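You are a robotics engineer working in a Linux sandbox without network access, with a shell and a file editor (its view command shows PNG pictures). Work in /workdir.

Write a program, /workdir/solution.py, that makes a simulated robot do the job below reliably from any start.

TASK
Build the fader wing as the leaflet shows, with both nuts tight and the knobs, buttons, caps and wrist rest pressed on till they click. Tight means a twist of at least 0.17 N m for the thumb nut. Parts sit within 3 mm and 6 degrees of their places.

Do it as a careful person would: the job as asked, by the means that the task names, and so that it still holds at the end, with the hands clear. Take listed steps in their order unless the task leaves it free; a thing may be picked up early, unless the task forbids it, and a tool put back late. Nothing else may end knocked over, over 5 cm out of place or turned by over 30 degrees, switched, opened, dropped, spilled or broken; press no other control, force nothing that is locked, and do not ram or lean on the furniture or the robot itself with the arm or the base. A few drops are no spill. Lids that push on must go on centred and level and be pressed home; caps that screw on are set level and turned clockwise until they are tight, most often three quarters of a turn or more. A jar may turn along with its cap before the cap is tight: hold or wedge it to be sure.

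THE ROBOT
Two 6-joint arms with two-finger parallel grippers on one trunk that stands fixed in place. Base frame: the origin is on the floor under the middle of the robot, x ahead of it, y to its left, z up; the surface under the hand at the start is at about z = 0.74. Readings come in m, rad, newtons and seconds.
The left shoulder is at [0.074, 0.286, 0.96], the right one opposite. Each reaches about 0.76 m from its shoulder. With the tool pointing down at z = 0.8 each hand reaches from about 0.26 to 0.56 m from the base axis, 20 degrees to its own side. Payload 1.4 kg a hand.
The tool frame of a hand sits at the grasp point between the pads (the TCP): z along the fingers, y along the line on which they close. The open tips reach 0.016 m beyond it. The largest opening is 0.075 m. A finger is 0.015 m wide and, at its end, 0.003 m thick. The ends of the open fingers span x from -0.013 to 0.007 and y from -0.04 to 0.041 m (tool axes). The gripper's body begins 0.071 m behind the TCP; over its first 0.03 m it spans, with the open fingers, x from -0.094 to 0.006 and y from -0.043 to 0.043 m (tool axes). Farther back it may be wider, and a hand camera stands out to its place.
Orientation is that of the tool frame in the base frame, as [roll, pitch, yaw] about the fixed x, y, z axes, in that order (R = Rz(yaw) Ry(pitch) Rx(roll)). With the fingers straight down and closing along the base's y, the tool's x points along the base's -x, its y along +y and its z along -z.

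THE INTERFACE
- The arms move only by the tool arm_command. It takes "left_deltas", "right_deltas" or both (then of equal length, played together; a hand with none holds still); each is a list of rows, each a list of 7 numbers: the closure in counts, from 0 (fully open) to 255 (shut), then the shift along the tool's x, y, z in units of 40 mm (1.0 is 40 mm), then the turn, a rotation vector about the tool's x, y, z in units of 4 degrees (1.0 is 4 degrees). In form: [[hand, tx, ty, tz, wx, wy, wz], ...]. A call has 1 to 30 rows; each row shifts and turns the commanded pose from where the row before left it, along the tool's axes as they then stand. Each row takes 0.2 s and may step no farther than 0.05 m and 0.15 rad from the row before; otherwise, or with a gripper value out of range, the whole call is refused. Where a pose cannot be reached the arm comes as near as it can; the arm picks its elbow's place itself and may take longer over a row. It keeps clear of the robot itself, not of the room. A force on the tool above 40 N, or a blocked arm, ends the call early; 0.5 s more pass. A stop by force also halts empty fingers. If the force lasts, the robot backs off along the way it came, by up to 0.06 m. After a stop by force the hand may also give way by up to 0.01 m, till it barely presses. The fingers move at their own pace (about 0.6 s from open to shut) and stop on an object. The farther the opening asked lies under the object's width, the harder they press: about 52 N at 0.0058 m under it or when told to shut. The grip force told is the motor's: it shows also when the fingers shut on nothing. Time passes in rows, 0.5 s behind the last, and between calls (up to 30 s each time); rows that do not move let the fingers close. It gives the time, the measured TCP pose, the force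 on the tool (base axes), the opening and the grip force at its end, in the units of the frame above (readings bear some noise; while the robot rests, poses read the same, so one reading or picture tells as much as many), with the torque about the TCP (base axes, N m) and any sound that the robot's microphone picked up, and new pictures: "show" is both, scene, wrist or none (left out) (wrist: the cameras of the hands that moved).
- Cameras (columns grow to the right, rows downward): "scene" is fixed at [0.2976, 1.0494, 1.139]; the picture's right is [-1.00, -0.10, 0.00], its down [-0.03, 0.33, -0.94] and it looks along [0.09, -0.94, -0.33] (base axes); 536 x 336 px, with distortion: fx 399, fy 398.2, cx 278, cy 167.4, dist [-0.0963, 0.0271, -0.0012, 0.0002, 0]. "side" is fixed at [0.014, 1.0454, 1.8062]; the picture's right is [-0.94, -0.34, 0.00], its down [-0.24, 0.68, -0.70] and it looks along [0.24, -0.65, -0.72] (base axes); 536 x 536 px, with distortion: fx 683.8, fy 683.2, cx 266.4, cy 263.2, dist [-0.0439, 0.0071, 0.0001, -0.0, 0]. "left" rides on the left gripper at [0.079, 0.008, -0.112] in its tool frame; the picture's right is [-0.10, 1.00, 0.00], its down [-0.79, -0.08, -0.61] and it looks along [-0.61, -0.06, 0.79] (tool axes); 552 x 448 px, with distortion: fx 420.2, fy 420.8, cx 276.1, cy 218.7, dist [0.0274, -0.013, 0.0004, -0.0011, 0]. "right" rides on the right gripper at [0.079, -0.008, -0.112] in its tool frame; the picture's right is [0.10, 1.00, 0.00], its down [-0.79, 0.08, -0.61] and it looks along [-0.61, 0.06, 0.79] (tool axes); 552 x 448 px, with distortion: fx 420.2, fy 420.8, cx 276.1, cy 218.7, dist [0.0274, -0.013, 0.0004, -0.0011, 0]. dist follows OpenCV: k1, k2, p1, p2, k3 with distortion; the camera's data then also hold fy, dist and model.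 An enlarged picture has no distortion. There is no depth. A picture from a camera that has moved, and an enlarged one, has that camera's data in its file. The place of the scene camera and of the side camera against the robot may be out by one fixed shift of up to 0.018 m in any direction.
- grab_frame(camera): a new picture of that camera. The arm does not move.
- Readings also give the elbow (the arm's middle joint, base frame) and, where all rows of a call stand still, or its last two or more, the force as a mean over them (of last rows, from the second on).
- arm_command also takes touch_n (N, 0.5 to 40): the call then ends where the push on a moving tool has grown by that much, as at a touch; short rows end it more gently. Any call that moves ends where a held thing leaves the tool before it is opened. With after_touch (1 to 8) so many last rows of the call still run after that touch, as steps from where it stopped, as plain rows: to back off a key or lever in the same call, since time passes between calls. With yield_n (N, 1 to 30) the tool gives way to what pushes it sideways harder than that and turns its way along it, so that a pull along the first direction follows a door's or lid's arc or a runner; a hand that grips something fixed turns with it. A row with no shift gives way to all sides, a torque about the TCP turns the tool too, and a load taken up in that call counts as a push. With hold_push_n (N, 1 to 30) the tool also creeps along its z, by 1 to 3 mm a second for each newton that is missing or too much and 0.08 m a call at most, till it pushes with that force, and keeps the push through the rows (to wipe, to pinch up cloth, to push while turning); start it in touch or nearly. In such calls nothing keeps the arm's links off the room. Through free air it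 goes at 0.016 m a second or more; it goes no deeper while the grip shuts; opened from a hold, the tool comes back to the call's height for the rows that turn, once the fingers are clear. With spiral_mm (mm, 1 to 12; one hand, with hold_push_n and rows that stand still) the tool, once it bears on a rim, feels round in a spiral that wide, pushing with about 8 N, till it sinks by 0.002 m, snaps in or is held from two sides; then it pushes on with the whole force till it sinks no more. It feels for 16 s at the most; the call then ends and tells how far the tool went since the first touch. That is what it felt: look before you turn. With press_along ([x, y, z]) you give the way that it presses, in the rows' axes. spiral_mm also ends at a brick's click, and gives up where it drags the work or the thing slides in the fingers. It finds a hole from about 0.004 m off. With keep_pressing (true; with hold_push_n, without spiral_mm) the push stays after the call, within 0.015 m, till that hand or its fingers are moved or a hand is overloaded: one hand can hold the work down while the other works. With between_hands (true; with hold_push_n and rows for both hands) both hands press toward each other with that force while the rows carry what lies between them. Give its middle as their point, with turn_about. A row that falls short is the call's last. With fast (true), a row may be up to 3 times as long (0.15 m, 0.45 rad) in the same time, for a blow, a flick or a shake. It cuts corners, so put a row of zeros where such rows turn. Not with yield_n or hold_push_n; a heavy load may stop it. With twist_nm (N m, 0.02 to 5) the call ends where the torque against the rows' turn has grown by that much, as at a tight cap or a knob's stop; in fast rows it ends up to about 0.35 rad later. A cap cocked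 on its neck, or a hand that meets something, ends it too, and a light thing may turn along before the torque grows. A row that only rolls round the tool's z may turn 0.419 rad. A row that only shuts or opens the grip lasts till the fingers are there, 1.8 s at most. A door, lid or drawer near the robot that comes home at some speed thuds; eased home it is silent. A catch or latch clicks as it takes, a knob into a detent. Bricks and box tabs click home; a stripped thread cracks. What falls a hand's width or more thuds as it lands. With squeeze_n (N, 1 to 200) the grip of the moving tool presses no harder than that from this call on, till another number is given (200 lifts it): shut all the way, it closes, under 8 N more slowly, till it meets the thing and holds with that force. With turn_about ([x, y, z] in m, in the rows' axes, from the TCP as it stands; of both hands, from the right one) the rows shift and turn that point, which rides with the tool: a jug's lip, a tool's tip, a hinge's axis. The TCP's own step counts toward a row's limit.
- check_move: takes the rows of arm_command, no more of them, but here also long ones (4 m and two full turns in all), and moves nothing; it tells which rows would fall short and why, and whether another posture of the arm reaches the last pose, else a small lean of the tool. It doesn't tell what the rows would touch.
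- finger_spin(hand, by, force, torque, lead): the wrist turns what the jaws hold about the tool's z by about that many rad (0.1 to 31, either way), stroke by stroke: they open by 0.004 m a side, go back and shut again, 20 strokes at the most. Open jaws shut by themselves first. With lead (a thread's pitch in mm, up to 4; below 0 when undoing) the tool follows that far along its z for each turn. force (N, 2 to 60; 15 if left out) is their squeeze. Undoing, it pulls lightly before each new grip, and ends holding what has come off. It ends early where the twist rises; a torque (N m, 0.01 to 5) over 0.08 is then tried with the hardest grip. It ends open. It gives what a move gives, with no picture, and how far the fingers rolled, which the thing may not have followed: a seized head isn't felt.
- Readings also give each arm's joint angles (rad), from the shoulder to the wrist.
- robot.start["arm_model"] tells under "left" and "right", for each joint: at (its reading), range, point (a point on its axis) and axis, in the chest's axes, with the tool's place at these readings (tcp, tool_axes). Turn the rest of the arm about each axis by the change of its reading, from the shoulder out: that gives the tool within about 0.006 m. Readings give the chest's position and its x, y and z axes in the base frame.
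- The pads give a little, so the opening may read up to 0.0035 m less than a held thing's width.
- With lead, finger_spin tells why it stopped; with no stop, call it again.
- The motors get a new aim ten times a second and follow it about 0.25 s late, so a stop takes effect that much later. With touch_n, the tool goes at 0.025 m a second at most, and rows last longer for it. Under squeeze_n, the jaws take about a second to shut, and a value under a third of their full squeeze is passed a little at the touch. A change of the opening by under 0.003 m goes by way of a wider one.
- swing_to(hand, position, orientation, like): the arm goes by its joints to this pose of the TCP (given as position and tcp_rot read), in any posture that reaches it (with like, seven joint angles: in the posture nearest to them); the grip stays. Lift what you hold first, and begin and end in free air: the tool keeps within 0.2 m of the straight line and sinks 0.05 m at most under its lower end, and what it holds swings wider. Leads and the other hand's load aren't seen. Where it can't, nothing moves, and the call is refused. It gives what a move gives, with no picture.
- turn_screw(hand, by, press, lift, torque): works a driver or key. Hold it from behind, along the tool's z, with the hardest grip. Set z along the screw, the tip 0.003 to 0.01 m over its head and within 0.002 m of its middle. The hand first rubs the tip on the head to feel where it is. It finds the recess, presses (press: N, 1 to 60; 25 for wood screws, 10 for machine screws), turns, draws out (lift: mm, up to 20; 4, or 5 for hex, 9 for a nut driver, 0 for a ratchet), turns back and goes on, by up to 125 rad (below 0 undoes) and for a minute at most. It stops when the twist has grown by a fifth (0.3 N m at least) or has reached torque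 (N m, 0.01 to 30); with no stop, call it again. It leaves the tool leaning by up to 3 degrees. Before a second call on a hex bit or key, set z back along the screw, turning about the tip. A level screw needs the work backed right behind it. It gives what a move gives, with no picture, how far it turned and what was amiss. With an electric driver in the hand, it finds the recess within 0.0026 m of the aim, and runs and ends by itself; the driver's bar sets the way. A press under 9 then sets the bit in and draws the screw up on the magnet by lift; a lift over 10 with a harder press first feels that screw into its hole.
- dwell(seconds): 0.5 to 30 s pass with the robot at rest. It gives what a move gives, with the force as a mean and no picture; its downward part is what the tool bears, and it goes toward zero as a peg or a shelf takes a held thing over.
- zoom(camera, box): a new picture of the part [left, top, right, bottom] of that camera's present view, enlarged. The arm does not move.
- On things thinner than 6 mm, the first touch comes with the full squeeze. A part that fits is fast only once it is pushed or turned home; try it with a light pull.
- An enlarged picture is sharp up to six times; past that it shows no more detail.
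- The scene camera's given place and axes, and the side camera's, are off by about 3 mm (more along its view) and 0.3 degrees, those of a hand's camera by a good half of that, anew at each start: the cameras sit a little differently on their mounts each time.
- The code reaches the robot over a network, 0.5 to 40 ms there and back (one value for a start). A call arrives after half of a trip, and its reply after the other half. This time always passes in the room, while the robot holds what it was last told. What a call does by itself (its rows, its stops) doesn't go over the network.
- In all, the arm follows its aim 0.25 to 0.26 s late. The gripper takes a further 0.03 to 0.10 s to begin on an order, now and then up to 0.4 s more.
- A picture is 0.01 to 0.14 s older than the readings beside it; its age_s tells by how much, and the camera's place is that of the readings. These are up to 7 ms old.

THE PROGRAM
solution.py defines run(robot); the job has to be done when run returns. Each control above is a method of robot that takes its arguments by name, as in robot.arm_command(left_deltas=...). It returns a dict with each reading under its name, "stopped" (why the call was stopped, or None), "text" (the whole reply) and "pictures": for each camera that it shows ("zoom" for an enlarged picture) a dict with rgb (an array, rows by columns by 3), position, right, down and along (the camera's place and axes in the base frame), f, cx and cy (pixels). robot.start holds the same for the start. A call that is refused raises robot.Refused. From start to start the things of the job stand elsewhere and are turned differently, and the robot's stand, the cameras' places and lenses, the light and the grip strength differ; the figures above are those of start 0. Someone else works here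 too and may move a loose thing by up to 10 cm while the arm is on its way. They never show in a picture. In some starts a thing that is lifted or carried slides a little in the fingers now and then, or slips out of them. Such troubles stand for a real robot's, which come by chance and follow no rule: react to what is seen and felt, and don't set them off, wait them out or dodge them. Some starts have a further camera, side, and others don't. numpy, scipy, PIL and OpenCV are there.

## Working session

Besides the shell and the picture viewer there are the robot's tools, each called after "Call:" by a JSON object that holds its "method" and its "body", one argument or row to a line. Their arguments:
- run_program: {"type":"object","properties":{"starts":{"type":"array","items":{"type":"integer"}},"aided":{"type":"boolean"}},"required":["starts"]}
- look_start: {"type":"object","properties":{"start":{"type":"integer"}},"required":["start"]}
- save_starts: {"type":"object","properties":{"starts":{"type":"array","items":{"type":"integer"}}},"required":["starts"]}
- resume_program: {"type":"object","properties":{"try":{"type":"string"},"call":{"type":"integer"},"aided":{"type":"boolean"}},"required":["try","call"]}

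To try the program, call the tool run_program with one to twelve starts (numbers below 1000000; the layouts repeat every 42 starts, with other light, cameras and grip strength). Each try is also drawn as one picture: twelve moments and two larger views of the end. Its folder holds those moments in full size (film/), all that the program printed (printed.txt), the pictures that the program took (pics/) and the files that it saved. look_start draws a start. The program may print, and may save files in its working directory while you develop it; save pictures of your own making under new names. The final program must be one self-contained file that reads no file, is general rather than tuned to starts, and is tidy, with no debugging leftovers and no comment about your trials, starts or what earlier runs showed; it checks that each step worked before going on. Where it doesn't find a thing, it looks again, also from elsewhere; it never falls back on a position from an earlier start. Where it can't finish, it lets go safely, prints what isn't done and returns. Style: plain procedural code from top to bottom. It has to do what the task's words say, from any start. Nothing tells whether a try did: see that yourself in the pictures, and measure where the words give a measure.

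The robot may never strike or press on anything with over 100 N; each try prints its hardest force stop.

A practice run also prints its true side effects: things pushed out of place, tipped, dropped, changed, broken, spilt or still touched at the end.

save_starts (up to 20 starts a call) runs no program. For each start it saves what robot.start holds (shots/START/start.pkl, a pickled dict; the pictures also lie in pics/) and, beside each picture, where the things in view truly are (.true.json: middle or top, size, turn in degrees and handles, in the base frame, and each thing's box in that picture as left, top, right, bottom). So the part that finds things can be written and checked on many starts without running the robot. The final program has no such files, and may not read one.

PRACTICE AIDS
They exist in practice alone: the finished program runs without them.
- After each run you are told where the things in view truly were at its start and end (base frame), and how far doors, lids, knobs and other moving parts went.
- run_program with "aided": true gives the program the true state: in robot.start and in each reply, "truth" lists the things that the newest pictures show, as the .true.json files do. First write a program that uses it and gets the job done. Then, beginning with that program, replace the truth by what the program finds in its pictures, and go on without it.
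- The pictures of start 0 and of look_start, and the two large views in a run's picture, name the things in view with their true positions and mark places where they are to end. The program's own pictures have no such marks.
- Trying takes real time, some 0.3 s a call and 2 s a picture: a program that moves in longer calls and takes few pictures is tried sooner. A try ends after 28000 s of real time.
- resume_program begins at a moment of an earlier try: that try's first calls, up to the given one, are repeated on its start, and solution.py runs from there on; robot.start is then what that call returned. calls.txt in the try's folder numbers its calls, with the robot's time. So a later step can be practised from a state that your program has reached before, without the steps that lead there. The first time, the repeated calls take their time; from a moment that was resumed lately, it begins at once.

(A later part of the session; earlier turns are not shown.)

View /workdir/view/a.png

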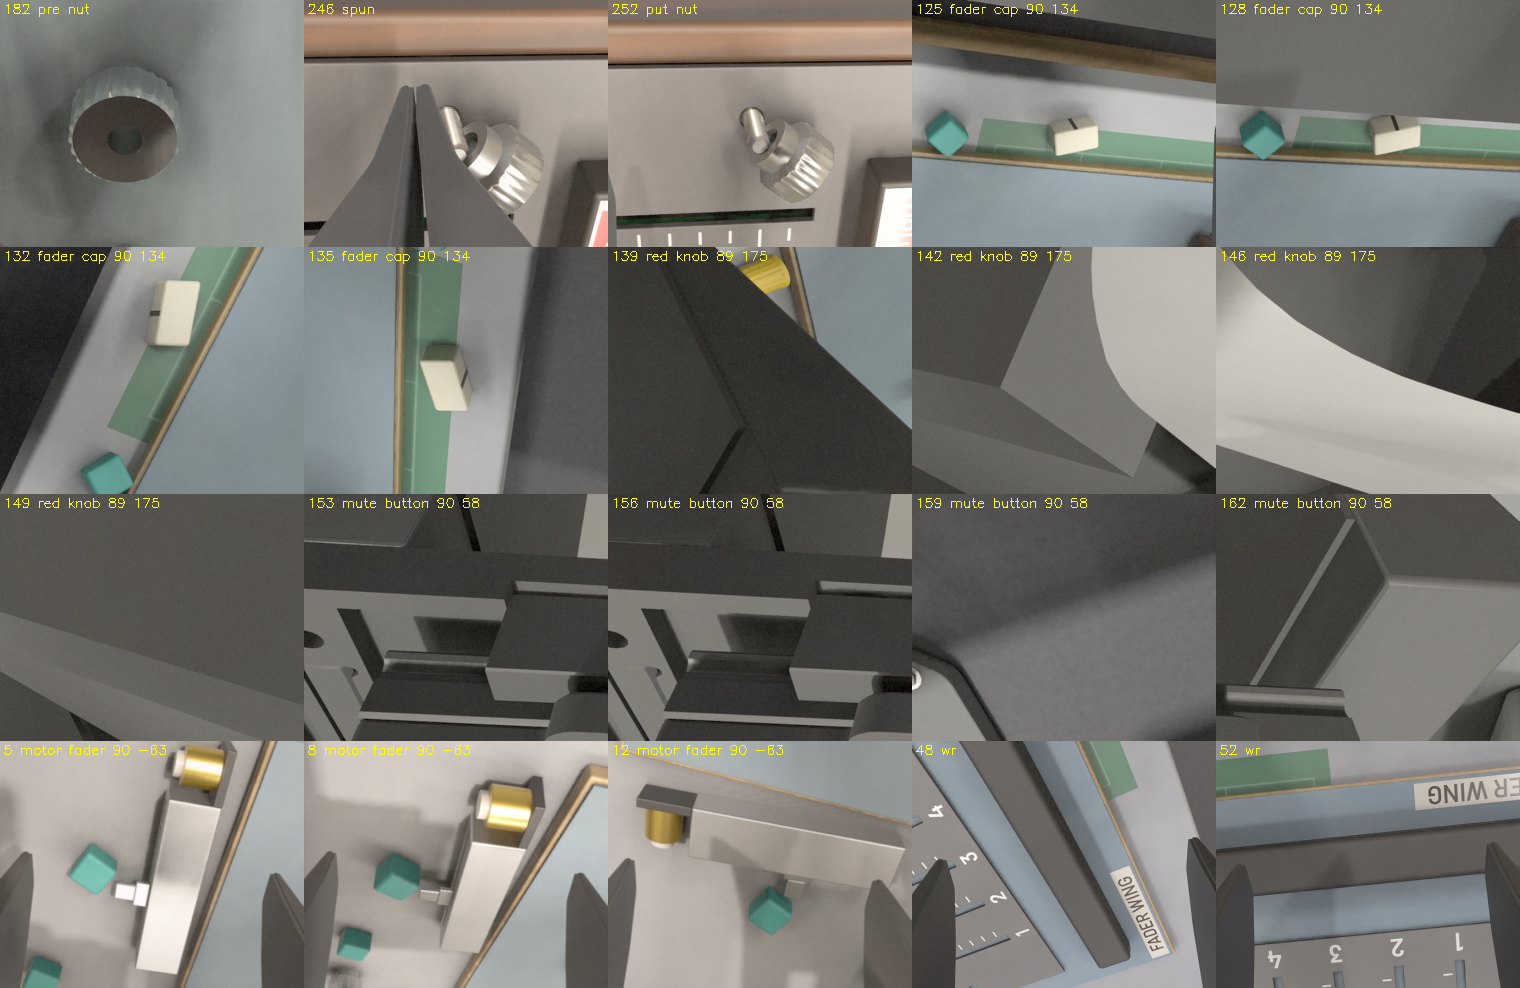

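```bash
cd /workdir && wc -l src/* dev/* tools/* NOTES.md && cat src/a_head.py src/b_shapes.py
```

```text
   74 src/a_head.py
  106 src/b_shapes.py
  194 src/c_arm.py
  164 src/d_vision.py
  123 src/e_moves.py
   24 dev/hooks.py
   65 dev/off.py
   10 dev/x0.py
   40 dev/x1.py
   15 dev/x2.py
   65 dev/x3.py
    8 dev/x4.py
   23 dev/x5.py
    5 tools/build.sh
   32 tools/dry.py
    3 tools/ls.py
   16 tools/mont.py
   21 tools/rect.py
   19 NOTES.md
 1007 total
"""Builds the fader wing with two soft arms and their hand cameras.

Poses are 4 x 4 matrices in the base frame, in metres; the shapes of things are given in millimetres.
"""
import itertools

import cv2
import numpy as np
from scipy.optimize import least_squares
from scipy.spatial import ConvexHull
from scipy.spatial.transform import Rotation

MM = 0.001
DEGREE = np.pi / 180
X, Y, Z = np.eye(3)
inv = np.linalg.inv
norm = np.linalg.norm


# ---------------------------------------------------------------- geometry

def pose(rotation=np.eye(3), position=(0, 0, 0)):
    result = np.eye(4)
    result[:3, :3], result[:3, 3] = rotation, position
    return result


def turn(vector):
    return cv2.Rodrigues(np.asarray(vector, float))[0]


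def turn_vector(rotation):
    return Rotation.from_matrix(rotation).as_rotvec()


def unit(vectors):
    return vectors / (norm(vectors, axis=-1, keepdims=True) + 1e-12)


def carry(frame, points):
    return points @ frame[:3, :3].T + frame[:3, 3]


def shifted(frame, shift):
    return pose(frame[:3, :3], frame[:3, 3] + shift)


def turned(frame, vector, pivot):
    rotation = turn(vector)
    return pose(rotation, pivot - rotation @ pivot) @ frame


def difference(first, second):
    """The shift and the turn that lead from one pose to another."""
    return second[:3, 3] - first[:3, 3], turn_vector(second[:3, :3] @ first[:3, :3].T)


def straight(first, second, step, angle=0.1):
    """Evenly spaced poses after the first, up to the second."""
    shift, vector = difference(first, second)
    count = int(max(norm(shift) / step, norm(vector) / angle)) + 1
    return [pose(turn(vector * share) @ first[:3, :3], first[:3, 3] + shift * share)
            for share in np.arange(1, count + 1) / count]


def heading(vector):
    return np.arctan2(vector[1], vector[0])


def pointing_down(yaw, pitch=0.0, roll=0.0):
    """Tool axes with the camera looking toward yaw; pitch lowers the camera's side of the hand."""
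    return turn(Z * yaw) @ turn(Y * (np.pi - pitch)) @ turn(X * roll)


# ---------------------------------------------------------------- shapes, as sets of convex solids

CHANNELS = (54, 18, -18, -54)


def block(xs, ys, zs):
    return np.array(list(itertools.product(xs, ys, zs)), float)


def post(x, y, half, zs):
    return block((x - half, x + half), (y - half, y + half), zs)


def lathe(profile, x=0.0, y=0.0, sides=24):
    angles = np.arange(sides) * 2 * np.pi / sides
    return np.vstack([np.c_[x + radius * np.cos(angles), y + radius * np.sin(angles), np.full(sides, z)]
                      for radius, z in profile])


def rounded(corners, radius):
    angles = np.radians([0, 30, 60, 90])
    ball = np.array([[np.cos(a) * np.cos(b), np.sin(a) * np.cos(b), np.sin(b)] for a in angles for b in angles])
    return np.vstack([corner + np.sign(corner - corners.mean(0)) * radius * (ball - 1) for corner in corners])


def patch(xs, ys, z):
    """A rectangle drawn on a surface that faces up."""
    return block(xs, ys, [z])[[0, 2, 3, 1]]


def make_shape(solids, marks=()):
    """Lists the edges and the faces of convex solids, and the edges of flat marks drawn on them."""
    ends, sides, planes = [], [], []
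    index, base = [], 0  #dev
    for solid in solids:
        hull = ConvexHull(solid)
        planes.append(np.unique(hull.equations.round(5), axis=0) * [1, 1, 1, MM])
        for k in range(3):
            normals = np.stack([hull.equations[:, :3], hull.equations[hull.neighbors[:, k], :3]], axis=1)
            real = (hull.neighbors[:, k] > np.arange(len(normals))) & (normals.prod(1).sum(1) < 0.9999)
            ends.append(solid[hull.simplices[real][:, [k - 1, k - 2]]])
            sides.append(normals[real])
            index.append(hull.simplices[real][:, [k - 1, k - 2]] + base)  #dev
        base += len(solid)  #dev
    for mark in marks:
        ends.append(np.stack([mark, np.roll(mark, 1, axis=0)], axis=1))
        sides.append(np.broadcast_to(unit(np.cross(mark[1] - mark[0], mark[2] - mark[1])), ends[-1].shape))
        index.append(np.c_[np.arange(len(mark)), np.roll(np.arange(len(mark)), 1)] + base); base += len(mark)  #dev
    sides = np.vstack(sides)
    flatness = sides.prod(1).sum(1)
    return {"solids": solids, "marks": marks, "corners": np.vstack(solids) * MM, "ends": np.vstack(ends) * MM,
            "sides": sides, "sharp": (flatness < 0.75) | (flatness > 0.9999),
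            "index": np.vstack(index),  #dev
            "planes": np.vstack(planes).astype(np.float32), "first_planes": np.cumsum([0, *map(len, planes[:-1])])}


def finger_solids(opening, margin=0.0):
    """The two fingers and their slides, in the tool's frame."""
    solids = [block((-95, 7 + margin), (-43 - margin, 43 + margin), (-90, -57 + margin))]
    sections = ((-5, 2, 16 + margin), (-28, 6.5, -8), (-48, 17, -30), (-95, 27, -51), (-95, 28, -68))
    for side in (1, -1):
        rings = [block((heel - margin, 7 + margin), side * (opening / 2 + np.array([-margin, thick + margin])), [z])
                 for heel, thick, z in sections]
        solids += [np.vstack(pair) for pair in zip(rings, rings[1:])]
    return solids


def chassis_solids():
    solids = [block((-90.3, 119.2), (-106.7, 106.7), (0, 8.9)), block((-88.8, 116.6), (-79.8, 79.8), (8.9, 10.7)),
              block((-125, -95.8), (-106.7, 106.7), (0, 20.3)), block((-95.8, -90.3), (-106.7, 106.7), (0, 32.5)),
              block((119.2, 125), (-106.7, 106.7), (0, 32.5))]
    for side in (1, -1):
        solids += [rounded(block((-125, 125), (106.7 * side, 119.2 * side), (0, 35.5)), 3.4),
                   lathe([(6.55, 8.9), (6.55, 33.3)], -20, 90 * side, 6),
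                   lathe([(2.9, 33.3), (2.9, 50.7), (1.5, 52)], -20, 90 * side, 12),
                   lathe([(2.9, 20.3), (2.9, 28.9), (1.5, 30.4)], -111.2, 60 * side, 12)]
    for y in CHANNELS:
        solids += [block((-89.4, 28.2), (y + 8.3 * side, y + 11.3 * side), (10.7, 16.2)) for side in (1, -1)]
        solids += [block(xs, (y - 11.3, y + 11.3), (10.7, 16.2)) for xs in ((-89.4, -86.4), (25.2, 28.2))]
        solids += [post(63, y, 4.8, (10.7, 36.4)), post(63, y, 2.4, (36.4, 43)), post(99, y, 6.2, (10.7, 27.1)),
                   lathe([(3.9, 27.1), (3.9, 35.5)], 99, y, 12), lathe([(2.9, 35.5), (2.9, 46.8), (1.5, 48.3)], 99, y, 12)]
    return solids


def plate_marks():
    marks = [patch((4.1, 20), (-74, 74), 19.2), *(lathe([(3.75, 2.5)], -35, y, 12) for y in (90, -90))]
    for y in CHANNELS:
        marks += [patch((-89.3, -12.7), (y - 2.9, y + 2.9), 2.5), patch((5.3, 18.7), (y - 16.5, y + 16.5), 19.2)]
        marks += [patch((x - 6.8, x + 6.8), (y - 6.8, y + 6.8), 2.5) for x in (48, 84)]
    return marks


CHASSIS = make_shape(chassis_solids(), [patch((1.7, 22), (y - 6.2, y + 6.2), 10.8) for y in CHANNELS])
FADER = make_shape([block((-55, 33.1), (-7.7, 7.7), (0, 21.5)), block((33.1, 55), (-7.7, 7.7), (0, 3.8)),
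                    lathe([(7.8, 3.8), (7.8, 17.7)], 45.6), lathe([(5, 17.7), (5, 21.2)], 45.6),
                    block((-20.2, -10.2), (-1.2, 1.2), (21.5, 26.8)), block((-18.7, -11.7), (-1, 1), (26.8, 36.8))],
                   [patch((-42.1, 30.5), (-1.33, 1.33), 21.6)])
CAP = make_shape([rounded(block((-12, 12), (-6.5, 6.5), (0, 14.1)), 1.5)], [patch((-1.05, 1.05), (-6.1, 6.1), 14.25)])
BUTTON = make_shape([rounded(post(0, 0, 8, (0, 13.1)), 1.7)])
KNOB = make_shape([lathe([(8.2, 0), (7.5, 17.3), (6.5, 19)])])
PLATE = make_shape([block((-109.4, 109.2), (-106.2, 106.2), (0, 2.4)), rounded(block((3.7, 20.4), (-76, 76), (0, 19.1)), 1.5)],
                   plate_marks())
REST = make_shape([rounded(block((-13, 13), (-100, 100), (0, 21)), 2)])
NUT = make_shape([lathe([(10, 0), (10, 14)])])
```

```bash
cd /workdir && cat src/c_arm.py
```

```text
# ---------------------------------------------------------------- the arms

SHOULDER, UPPER_ARM, FOREARM, WRIST = 0.02, 0.264, np.hypot(0.245, 0.06), 0.0739
FOREARM_BEND = np.arctan2(0.06, 0.245)
WRIST_TO_TCP = np.array([0.044, 0.0, 0.1663])
JOINT_LOW = np.array([-2.5, -1.45, 0.42, -1.49, -1.48, -2.02])
JOINT_HIGH = np.array([2.5, 2.0, 2.9, 1.49, 1.48, 2.02])
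LINK_WEIGHTS = 9.81 * np.array([0.0, 1.3, 1.0, 0.45, 0.4, 0.7])
STIFFNESS = np.array([80.0, 80.0, 80.0, 10.0, 10.0, 10.0])   # N m per rad that a motor trails its aim
FLEX = np.array([0.0, 1.7, 1.5, 11.0, 6.0, 0.0]) * 1e-3      # rad per N m that the readings miss
PLAY = np.array([2.5, 0.9, 0.9, 1.3, 1.3, 0.8]) * 1e-3       # rad that a pulling motor runs ahead of its joint
FRICTION = np.array([7.5, 10.5, 10, 11, 13, 11]) * 1e-3      # rad of lead that keeps an unloaded joint moving


def chain(joints):
    """Points on the joint axes, these axes and the tool's pose, from the arm's foot."""
    swing = turn(Z * joints[0])
    pitches = np.cumsum(joints[1:4]) - [0, FOREARM_BEND, 0]
    links = np.c_[np.sin(pitches), np.zeros(3), np.cos(pitches)] * [[UPPER_ARM], [FOREARM], [WRIST]]
    points = np.cumsum([0 * X, SHOULDER * X, *links, 0 * X], axis=0) @ swing.T
    wrist = swing @ turn(Y * pitches[2])
    axes = wrist @ turn(X * joints[4]) @ turn(Z * joints[5])
    return (points, np.array([Z, *[swing[:, 1]] * 3, wrist[:, 0], axes[:, 2]]),
            pose(axes, points[5] + axes @ WRIST_TO_TCP))


def solve_chain(tool):
    """The joint angles that give a tool pose, from the arm's foot, with the elbow up."""
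    wrist = tool[:3, 3] - tool[:3, :3] @ WRIST_TO_TCP
    swing = heading(wrist)
    axes = turn(-Z * swing) @ tool[:3, :3]
    pitch = np.arctan2(axes[0, 2], axes[2, 2]) % (2 * np.pi)
    out, up = norm(wrist[:2]) - SHOULDER - WRIST * np.sin(pitch), wrist[2] - WRIST * np.cos(pitch)
    elbow = np.arccos(np.clip((out ** 2 + up ** 2 - UPPER_ARM ** 2 - FOREARM ** 2) / (2 * UPPER_ARM * FOREARM), -1, 1))
    lean = np.arctan2(out, up) - np.arctan2(FOREARM * np.sin(elbow), UPPER_ARM + FOREARM * np.cos(elbow))
    return np.array([swing, lean, elbow + FOREARM_BEND, pitch - lean - elbow - FOREARM_BEND,
                     -np.arcsin(np.clip(axes[1, 2], -1, 1)), np.arctan2(axes[1, 0], axes[1, 1])])


def burden(joints):
    """The torque of the arm's own weight on each joint."""
    points, axes, tool = chain(joints)
    middles = np.vstack([(points[:4] + points[1:5]) / 2, points[5] + [[0, 0, 0.02], [0.015, 0, 0.08]] @ tool[:3, :3].T])
    levers = ((middles[None] - points[:, None]) * np.cross(-Z, axes)[:, None]).sum(2)
    return np.triu(levers) @ LINK_WEIGHTS


def read_pose(reply, side):
    return pose(Rotation.from_euler("xyz", reply[side + "_tcp_rot"]).as_matrix(), reply[side + "_position"])


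def camera_pose(picture):
    axes = Rotation.from_matrix(np.c_[picture["right"], picture["down"], picture["along"]])
    return pose(axes.as_matrix(), picture["position"])


def new_arm(robot, side):
    start = robot.start
    mount = inv(read_pose(start, side)) @ camera_pose(start["pictures"][side])
    foot = np.add(start["chest position"], np.multiply(start["arm_model"][side]["point"][0], [1, 1, 0]))
    arm = {"robot": robot, "side": side, "foot": foot, "lens": start["pictures"][side], "read_mount": mount,
           "mount": mount, "base": pose(position=foot), "offsets": np.zeros(6), "sightings": [],
           "load": 0.0, "sticking": np.full((2, 6), 1.7), "closure": 0, "heard": ""}
    take_reply(arm, start)
    arm["aim"] = arm["joints"]
    return arm


def take_reply(arm, reply):
    side = arm["side"]
    arm["joints"] = solve_chain(shifted(read_pose(reply, side), -arm["foot"]))
    arm["width"] = reply[side + "_gripper_width"]
    arm["heard"] += str(reply.get("heard", ""))
    torques = burden(arm["joints"])
    carried = arm["load"] * joint_rates(arm, true_pose(arm, arm["joints"])[:3, 3])[:, 2]
    arm["friction"] = FRICTION + 1.15e-3 * np.abs(torques - carried)
    arm["droop"] = carried / STIFFNESS - 0.6e-3 * torques * [0, 1, 0, 0, 0, 0]
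    arm["bend"] = -FLEX * carried
    arm["reply"] = reply


def lost_motion(arm):
    """How far the joints lag behind their readings by gear play and under a load."""
    return PLAY * np.tanh(2.5 * (arm["aim"] - arm["joints"] - arm["droop"]) / arm["friction"]) - arm["bend"]


def true_pose(arm, joints):
    return arm["base"] @ chain(joints + arm["offsets"] + FLEX * burden(joints))[2]


def tool_pose(arm):
    """Where the tool truly is."""
    return true_pose(arm, arm["joints"] - lost_motion(arm))


def joints_for(arm, tool):
    joints = solve_chain(inv(arm["base"]) @ tool) - arm["offsets"]
    return joints - FLEX * burden(joints)


def reach_margin(arm, tool):
    joints = joints_for(arm, tool)
    return min((joints - JOINT_LOW).min(), (JOINT_HIGH - joints).min())


def send(arm, aims, **options):
    """Aims the motors at these joint angles in turn. Tells whether the call ran to its end."""
    aims = np.clip(aims, JOINT_LOW - 0.035, JOINT_HIGH + 0.035)
    corners = [chain(aim)[2] for aim in [arm["aim"], *aims]]
    poses = corners[:1] + [tool for pair in zip(corners, corners[1:]) for tool in straight(*pair, 0.048, 0.145)]
    steps = [inv(first) @ second for first, second in zip(poses, poses[1:])]
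    rows = [[arm["closure"], *(step[:3, 3] / 0.04).tolist(), *(turn_vector(step[:3, :3]) / (4 * DEGREE)).tolist()]
            for step in steps]
    arm["aim"] = aims[-1]
    before = arm["joints"]  #dev
    for first in range(0, len(rows), 30):
        reply = arm["robot"].arm_command(**{arm["side"] + "_deltas": rows[first:first + 30]}, **options)
        take_reply(arm, reply)
        if reply["stopped"] or "out of reach" in reply["text"]:
            arm["aim"] = arm["joints"]
            return False
    keep("send", side=arm["side"], aims=aims, before=before, after=arm["joints"], reply={k: v for k, v in reply.items() if k.startswith(arm["side"] + "_")})  #dev
    return True


def present(arm):
    return arm["joints"] - lost_motion(arm)


def at_ease(arm):
    """The aim at which no motor pulls on its joint."""
    return arm["joints"] + arm["droop"]


def drive(arm, goals):
    """Takes the joints through the goals, each led by as much as its friction needs."""
    last, ways, aims = present(arm), np.zeros(6), []
    for goal in goals:
        moving = np.abs(goal - last) > 0.001
        ways, last = np.where(moving, np.sign(goal - last), ways), np.where(moving, goal, last)
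        aims.append(last - arm["bend"] + arm["droop"] + ways * arm["friction"])
    return send(arm, aims + aims[-1:] * 2)


def glide(arm, goal, step=0.008):
    """Moves the tool on a straight line."""
    return drive(arm, [joints_for(arm, tool) for tool in straight(tool_pose(arm), goal, step, 0.06)])


def joint_rates(arm, point):
    """For each joint, how a point that rides on the tool shifts and turns with it."""
    points, axes, _ = chain(arm["joints"] + arm["offsets"])
    return np.c_[np.cross(axes, point - carry(arm["base"], points)), axes]


def nudge(arm, change):
    """Moves joints by less than they jump when they break loose, with a short tug. Learns how hard each sticks."""
    before, ways, ease = present(arm), np.sign(change), at_ease(arm)
    cells = (ways > 0).astype(int), np.arange(6)
    send(arm, [ease + ways * arm["sticking"][cells] * arm["friction"] + 1.6 * change, ease, ease])
    short = ways * (change + before - present(arm)) / arm["friction"]
    arm["sticking"][cells] = np.clip(arm["sticking"][cells] + np.clip(short, -0.3, 0.3), 0.8, 3.2)
    note("nudge", change * 1000, (present(arm) - before) * 1000, arm["sticking"][cells], level=2)


def line_up(arm, held, goal, tolerance):
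    """Nudges a frame that rides on the tool to a goal. The tolerances are sideways, in height and in yaw."""
    for _ in range(14):
        now = tool_pose(arm) @ held
        shift, vector = difference(now, goal)
        note("line_up", shift * 1000, vector * 1000, level=2)
        wrong = np.array([norm(shift[:2]), abs(shift[2]), abs(vector[2])]) > tolerance
        if not wrong.any() or norm(vector[:2]) > 0.09:
            return not wrong.any()
        joints, rows = ([1, 3, 4, 5], [0, 1, 2, 5]) if wrong[1] else ([3, 4, 5], [0, 1, 5])
        change = np.zeros(6)
        change[joints] = np.linalg.solve(joint_rates(arm, now[:3, 3])[joints][:, rows].T, np.r_[shift, vector][rows])
        nudge(arm, np.clip(change, -0.02, 0.02) * (np.abs(change) > [0, 0, 0, 0.0006, 0.0008, tolerance[2] / 2]))
    return False


def press(arm, goal, point, force, shake=1.0):
    """Pulls the tool to a pose and presses a point of it down there, shaking the joints free of their friction."""
    aim = joints_for(arm, goal) + arm["droop"] - force * joint_rates(arm, point)[:, 2] / STIFFNESS
    phases = np.arange(12)[:, None] * [1.05, 1.57, 1.57, 1.05, 1.05, 0.7] + [1.57, 0, 3.14, 0, 4.71, 0.5]
    sway = np.sin(phases) * np.linspace(1, 0.5, 12)[:, None] * arm["friction"] * [shake, 0.5, 0.5, shake, shake, shake]
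    return send(arm, [(arm["aim"] + aim) / 2, *(aim + sway), aim, aim])


def set_opening(arm, width, squeeze=200):
    arm["closure"] = int(np.clip(255 * (1 - width / 0.075), 0, 255))
    send(arm, [at_ease(arm)] * 3, squeeze_n=squeeze)
```

```bash
cd /workdir && cat src/d_vision.py src/e_moves.py
```

```text
# ---------------------------------------------------------------- fitting shapes to pictures

def project(view, points):
    seen = carry(inv(view["camera"]), points)
    return seen[..., :2] / np.maximum(seen[..., 2:], 0.005) * view["f"] + view["centre"]


def rays(view, pixels):
    flat = (np.asarray(pixels, float) - view["centre"]) / view["f"]
    return unit(np.concatenate([flat, np.ones_like(flat[..., :1])], axis=-1) @ view["camera"][:3, :3].T)


def on_level(view, pixels, height):
    """Where the sight lines through these pixels meet a level plane."""
    ray, eye = rays(view, pixels), view["camera"][:3, 3]
    return eye + ray * (height - eye[2]) / np.minimum(ray[..., 2:], -0.05)


def silhouette(view, solids, frame):
    mask = np.zeros(view["rgb"].shape[:2], np.uint8)
    for solid in solids:
        cv2.fillConvexPoly(mask, cv2.convexHull(project(view, carry(frame, solid * MM)).astype(np.int32)), 1)
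    return mask > 0


def in_view(view, points, border=4):
    pixels = project(view, points)
    inside = ((pixels > border) & (pixels < np.array(view["rgb"].shape[1::-1]) - border - 1)).all(1)
    columns, rows = (pixels * inside[:, None]).astype(int).T
    return inside & ~view["covered"][rows, columns]


def look(arm, point=None, span=None):
    """A picture from the arm's camera: its whole view, or enlarged to show span metres around a point."""
    lens = arm["lens"]
    size = np.array(lens["rgb"].shape[1::-1])
    middle, half = size / 2, size / 2
    if point is not None:
        seen = carry(inv(tool_pose(arm) @ arm["mount"]), point)
        half = half * np.clip(lens["f"] * span / seen[2] / size[1], 1 / 6, 1)
        middle = np.clip(seen[:2] / seen[2] * lens["f"] + [lens["cx"], lens["cy"]], half, size - half)
    corners = np.clip(np.r_[middle - half, middle + half], 0, np.r_[size, size])
    picture = arm["robot"].zoom(camera=arm["side"], box=corners.tolist())["pictures"]["zoom"]
    joints = solve_chain(shifted(camera_pose(picture) @ inv(arm["read_mount"]), -arm["foot"])) - lost_motion(arm)
    tool = true_pose(arm, joints)
    view = {"rgb": picture["rgb"], "f": picture["f"], "centre": np.array([picture["cx"], picture["cy"]]),
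            "joints": joints, "tool": tool, "camera": tool @ arm["mount"]}
    view["covered"] = silhouette(view, finger_solids(arm["width"] / MM, 1.5), tool)
    keep_view(arm, view)  #dev
    return view


def hidden(shape, eye, points):
    """Which of these points the shape's own solids hide from the eye."""
    normals = shape["planes"][:, :3].T
    slope = unit(eye - points).astype(np.float32) @ normals
    slope[np.abs(slope) < 1e-7] = 1e-7
    meet = -(points.astype(np.float32) @ normals + shape["planes"][:, 3] + 0.05 * MM) / slope
    enter = np.maximum.reduceat(np.where(slope < 0, meet, 0), shape["first_planes"], axis=1)
    leave = np.minimum.reduceat(np.where(slope > 0, meet, 9), shape["first_planes"], axis=1)
    return (np.maximum(enter, 0.4 * MM) < leave).any(1)


def outline(view, shape, frame, count=300):
    """Points on the edges that a shape shows in a view, and the edges' directions, in the shape's frame."""
    eye = carry(inv(frame), view["camera"][:3, 3])
    facing = ((eye - shape["ends"][:, :1]) * shape["sides"]).sum(2) > 0
    edges = np.flatnonzero((facing[:, 0] != facing[:, 1]) | (facing[:, 0] & shape["sharp"]))
    starts, ends = shape["ends"][edges].transpose(1, 0, 2)
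    lengths = norm(unit(starts - eye) - unit(ends - eye), axis=1) * view["f"] + 1e-9
    along = np.cumsum(lengths)
    marks = np.arange(0.5, along[-1], 3.0)
    edge = np.searchsorted(along, marks)
    ways = (starts - ends)[edge]
    points = ends[edge] + ways * ((along[edge] - marks) / lengths[edge])[:, None]
    chosen = np.flatnonzero(in_view(view, carry(frame, points)))
    chosen = chosen[::len(chosen) // count + 1]
    chosen = chosen[~hidden(shape, eye, points[chosen])]
    view["dev_edge"] = (edges[edge][chosen], ((along[edge] - marks) / lengths[edge])[chosen])  #dev
    return points[chosen], unit(ways[chosen])


def find_edges(view, points, ways, reach):
    """Looks across each expected edge: the way across, the pixels to the edge found and its weight."""
    if "smooth" not in view:
        view["smooth"] = cv2.GaussianBlur(view["rgb"].astype(np.float32), (0, 0), 0.7)
    pixels = project(view, points)
    along = unit(project(view, points + 0.1 * MM * ways) - pixels)
    across = along[:, ::-1] * [1, -1]
    steps = np.arange(-reach - 1.5, reach + 1.6, 0.5)
    spots = pixels[:, None] + steps[:, None] * across[:, None]
    profile = sum(cv2.remap(view["smooth"], (spots + aside * along[:, None]).astype(np.float32), None,
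                            cv2.INTER_LINEAR, borderMode=cv2.BORDER_REPLICATE) for aside in (-1.5, 0, 1.5)) / 3
    contrast = norm(profile[:, 4:] - profile[:, :-4], axis=2) / (profile.mean((1, 2)) + 25)[:, None]
    peaks = (contrast[:, 1:-1] >= contrast[:, 2:]) & (contrast[:, 1:-1] > np.maximum(contrast[:, :-2], 0.06))
    best = (peaks * np.sqrt(contrast[:, 1:-1]) * np.exp(-(steps[3:-3] / reach) ** 2)).argmax(1)
    rows = np.arange(len(best))
    before, top, after = (contrast[rows, best + k] for k in range(3))
    weights = peaks[rows, best] * np.minimum(top / 0.25, 1)
    gaps = steps[best + 3] + 0.25 * (before - after) / (before - 2 * top + after - 1e-9)
    return across, np.where(weights > 0, gaps, 0), weights


def pixel_rates(view, points, across):
    """How many pixels each point moves across its edge for a metre of shift."""
    seen = carry(inv(view["camera"]), points)
    rates = np.c_[across, -(across * seen[:, :2]).sum(1) / seen[:, 2]] * (view["f"] / seen[:, 2:])
    return rates @ view["camera"][:3, :3].T


def track(view, shape, guess, reach, slack=(0.02, 0.02, 0.02, 0.1, 0.1, 0.1), count=300):
    """Moves a shape until its edges lie on the picture's, from up to reach metres off.

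    slack tells how far the guess may be out, along and about the base axes.
    Gives the pose and the share of the edges that were found there.
    """
    frame = guess
    pixels = np.clip(reach * view["f"] / norm(guess[:3, 3] - view["camera"][:3, 3]), 3, 40)
    for stage, width in enumerate(np.r_[np.geomspace(pixels, 2.5, int(3 * np.log(pixels / 2.5)) + 2), 2.5]):
        if stage % 2 == 0:
            samples, ways = outline(view, shape, frame, count)
        if len(samples) < 12:
            return guess, 0.0
        points = carry(frame, samples)
        across, gaps, weights = find_edges(view, points, ways @ frame[:3, :3].T, width)
        rates = pixel_rates(view, points, across)
        rates = np.c_[rates, np.cross(points - frame[:3, 3], rates)]
        hold, drift, step = (width / np.array(slack)) ** 2, np.r_[difference(guess, frame)], np.zeros(6)
        for share in (1, 0.6, 0.35, 0.25):
            trust = weights / (1 + ((gaps - rates @ step) / (width * share)) ** 2) ** 2
            step = np.linalg.solve(rates.T * trust @ rates + np.diag(hold), rates.T @ (trust * gaps) - hold * drift)
        frame = shifted(turned(frame, step[3:], frame[:3, 3]), step[:3])
    return frame, np.mean((weights > 0) & (np.abs(gaps - rates @ step) < 1.2))


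def edge_maps(image):
    """For eight directions, how strongly each pixel lies on an edge across that direction."""
    level = np.log(cv2.GaussianBlur(image.astype(np.float32), (0, 0), 0.5) + 25)
    right, down = cv2.Sobel(level, -1, 1, 0) / 4, cv2.Sobel(level, -1, 0, 1) / 4
    slopes = [norm(right * np.cos(angle) + down * np.sin(angle), axis=2) for angle in np.arange(8) * np.pi / 8]
    return [cv2.GaussianBlur(np.clip((slopes[k] - slopes[k - 4]) / 0.3, -0.3, 1).astype(np.float32), (0, 0), 1)
            for k in range(8)]


def slide(view, shape, guesses, reach):
    """Slides each guess over the picture, as a turn of the camera would. Gives the matches, the best first."""
    radius = int(reach * view["f"] / norm(guesses[0][:3, 3] - view["camera"][:3, 3]) / 2)
    small = cv2.resize(view["rgb"], None, fx=0.5, fy=0.5, interpolation=cv2.INTER_AREA)
    maps = [np.pad(layer, radius) for layer in edge_maps(small)]
    matches = []
    for guess in guesses:
        samples, ways = outline(view, shape, guess, 600)
        pixels = project(view, carry(guess, samples))
        along = project(view, carry(guess, samples + 0.1 * MM * ways)) - pixels
        layers = np.round(np.arctan2(-along[:, 0], along[:, 1]) / np.pi * 8).astype(int) % 8
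        votes = np.zeros((2 * radius + 1,) * 2, np.float32)
        for (column, row), layer in zip((pixels / 2).astype(int), layers):
            votes += maps[layer][row:row + len(votes), column:column + len(votes)]
        down, right = 2 * (np.array(np.unravel_index(votes.argmax(), votes.shape)) - radius) / view["f"]
        matches.append((votes.max() / (len(samples) + 30),
                        turned(guess, view["camera"][:3, :3] @ [-down, right, 0], view["camera"][:3, 3])))
    return [frame for _, frame in sorted(matches, key=lambda match: -match[0])]


# ---------------------------------------------------------------- moving about

def travel(arm, goal, height):
    """Brings the tool to a pose by way of the given height."""
    start = tool_pose(arm)
    above = [shifted(tool, Z * max(height - tool[2, 3], 0)) for tool in (start, goal)]
    first, last = (joints_for(arm, tool) for tool in above)
    count = int(norm((last - first) * [1, 1, 1, 0.8, 0.8, 0.6]) / 0.07) + 1
    poses = straight(start, above[0], 0.02)
    for share in np.arange(1, count + 1) / count:
        tool = true_pose(arm, first + (last - first) * share)
        tool[2, 3] = above[0][2, 3] + (above[1][2, 3] - above[0][2, 3]) * share
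        poses.append(tool)
    poses += straight(above[1], goal, 0.015)
    return drive(arm, [joints_for(arm, tool) for tool in poses])


def park(arm):
    outward = 0.9 if arm["side"] == "left" else -0.25
    travel(arm, pose(pointing_down(outward, 0.2), arm["foot"] + turn(Z * outward) @ [0.27, 0, 0]), 0.92)


def viewpoint(arm, point, axes, distance):
    """The tool pose from which the camera sees a point clear of the fingers."""
    return pose(axes, point - axes @ carry(arm["mount"], unit(np.array([0, -0.19, 1])) * distance))


def leaning(arm, point, yaw, outward, sideways=0.0):
    """Tool axes for work at a point, told in degrees from the way in which the arm reaches for it."""
    return (turn(Z * heading(point - arm["foot"])) @ turn(-Y * outward * DEGREE) @ turn(X * sideways * DEGREE)
            @ pointing_down(yaw * DEGREE))


# ---------------------------------------------------------------- learning an arm's errors

TABLE, BOARD = 0.74, 0.749
SIGHTING_POSTURES = ((0, 15, 0, 0.38), (55, 25, 15, 0.33), (100, 5, -12, 0.24), (35, -8, -20, 0.23),
                     (0, 35, 0, 0.27), (-35, 0, 20, 0.25), (-100, 25, 12, 0.28), (-70, 10, -15, 0.36),
                     (0, 0, 0, 0.21), (80, 40, -45, 0.36), (-80, 40, 45, 0.36))


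def find_chassis(arm):
    """Searches the table for the chassis. Gives its rough pose, or None."""
    for yaws in (np.arange(-15, 16, 5), np.arange(-180, 180, 5)):
        for y in (0.2, 0.4, 0.0):
            middle = np.array([0.42, y, BOARD])
            travel(arm, overlook(arm, middle, [0.4]), 0.92)
            view = look(arm)
            guesses = [pose(turn(Z * yaw * DEGREE), middle + [ahead, left, 0])
                       for ahead in (-0.07, 0, 0.07) for left in (-0.08, 0, 0.08) for yaw in yaws]
            found, score = best_fit(view, CHASSIS, slide(view, CHASSIS, guesses, 0.06)[:8], 0.012)
            note("chassis", float(score), found[:3, 3] * 1000, turn_vector(found[:3, :3]) * 1000)
            if score > 0.7:
                arm["sightings"].append((view["joints"], inv(view["camera"]) @ found))
                return fit_arm(arm, pose(turn(Z * heading(found[:3, 0])), [*found[:2, 3], BOARD]), 0.05)
    return None


def best_fit(view, shape, guesses, reach):
    found, _ = max((track(view, shape, guess, reach) for guess in guesses), key=lambda fit: fit[1])
    return track(view, shape, found, reach / 4, count=1000)


def fit_arm(arm, chassis, leeway):
    """Finds the joint offsets, foot and camera mount that explain the arm's sightings of the chassis.

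    Gives the pose of the chassis, which may be out by leeway metres.
    """
    spread = np.repeat([0.015, 0.05, 0.01, 0.002, 0.01, 0.002, 0.004, leeway, 2 * leeway], [1, 5, 2, 1, 2, 3, 3, 2, 1])

    def adopt(values):
        arm["offsets"], arm["base"] = values[:6], pose(turn([*values[9:11], 0]), arm["foot"] + values[6:9])
        arm["mount"] = arm["read_mount"] @ pose(turn(values[14:17]), values[11:14])
        return chassis @ pose(turn(Z * values[19]), [*values[17:19], 0])

    def misfit(scaled):
        place = adopt(scaled * spread)
        gaps = [difference(place, true_pose(arm, joints) @ arm["mount"] @ seen) for joints, seen in arm["sightings"]]
        return np.r_[scaled, 1.5 * np.arcsinh(np.array(gaps) / [[MM], [0.0045]]).ravel()]

    result = least_squares(misfit, np.zeros(20), method="lm", xtol=1e-3)
    note("fit_arm", arm["side"], len(arm["sightings"]), result.x * spread * 1000, float(result.fun[20:].std()), level=2)
    return adopt(result.x * spread)


def calibrate(arm, chassis, leeway):
    """Looks at the chassis from many postures and fits the arm to what it sees."""
    for yaw, outward, sideways, distance in SIGHTING_POSTURES:
        middle = carry(chassis, Z * 25 * MM)
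        choices = [viewpoint(arm, middle, leaning(arm, middle, yaw, outward + more, sideways), distance + farther)
                   for farther in (0, 0.05, 0.1, 0.15) for more in (0, 10, -10, 20, 30)]
        choices = [tool for tool in choices if reach_margin(arm, tool) > 0.05 and in_open_air(tool)]
        if not choices:
            continue
        travel(arm, choices[0], BOARD + 0.13)
        view = look(arm)
        doubt = 0.09 if not arm["sightings"] else 0.06 if len(arm["sightings"]) < 3 else 0.02
        eye = view["camera"][:3, 3]
        guesses = [turned(chassis, unit(middle - eye) * roll, eye) for roll in np.linspace(-2, 2, 9) * doubt]
        found, score = best_fit(view, CHASSIS, slide(view, CHASSIS, guesses, doubt)[:3], 0.01)
        note("sighting", float(score), np.r_[difference(chassis, found)] * 1000, level=2)
        if score > 0.68:
            arm["sightings"].append((view["joints"], inv(view["camera"]) @ found))
            chassis = fit_arm(arm, chassis, leeway)
    return chassis


def in_open_air(tool):
    points = carry(tool, np.array([[0, 40, 16], [0, -40, 16], [-95, 60, -60], [-95, -60, -60], [100, 0, -115]]) * MM)
    return ((points > [0.18, -0.38, BOARD + 0.09]) & (points < [0.57, 0.75, 2])).all()


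def overlook(arm, point, distances):
    """A tool pose from which the camera looks down on a point as steeply as it can, or None."""
    for slant, distance in itertools.product(range(0, 50, 7), distances):
        cameras = [leaning(arm, point, roll, slant) for roll in range(0, 360, 15)]
        choices = [pose(axes, point - axes[:, 2] * distance) @ inv(arm["mount"]) for axes in cameras]
        choices = [tool for tool in choices if in_open_air(tool) and reach_margin(arm, tool) > 0.04]
        if choices:
            return min(choices, key=lambda tool: norm(joints_for(arm, tool) - arm["joints"] * [1, 1, 1, 1, 0.5, 0.5]))
    return None
```

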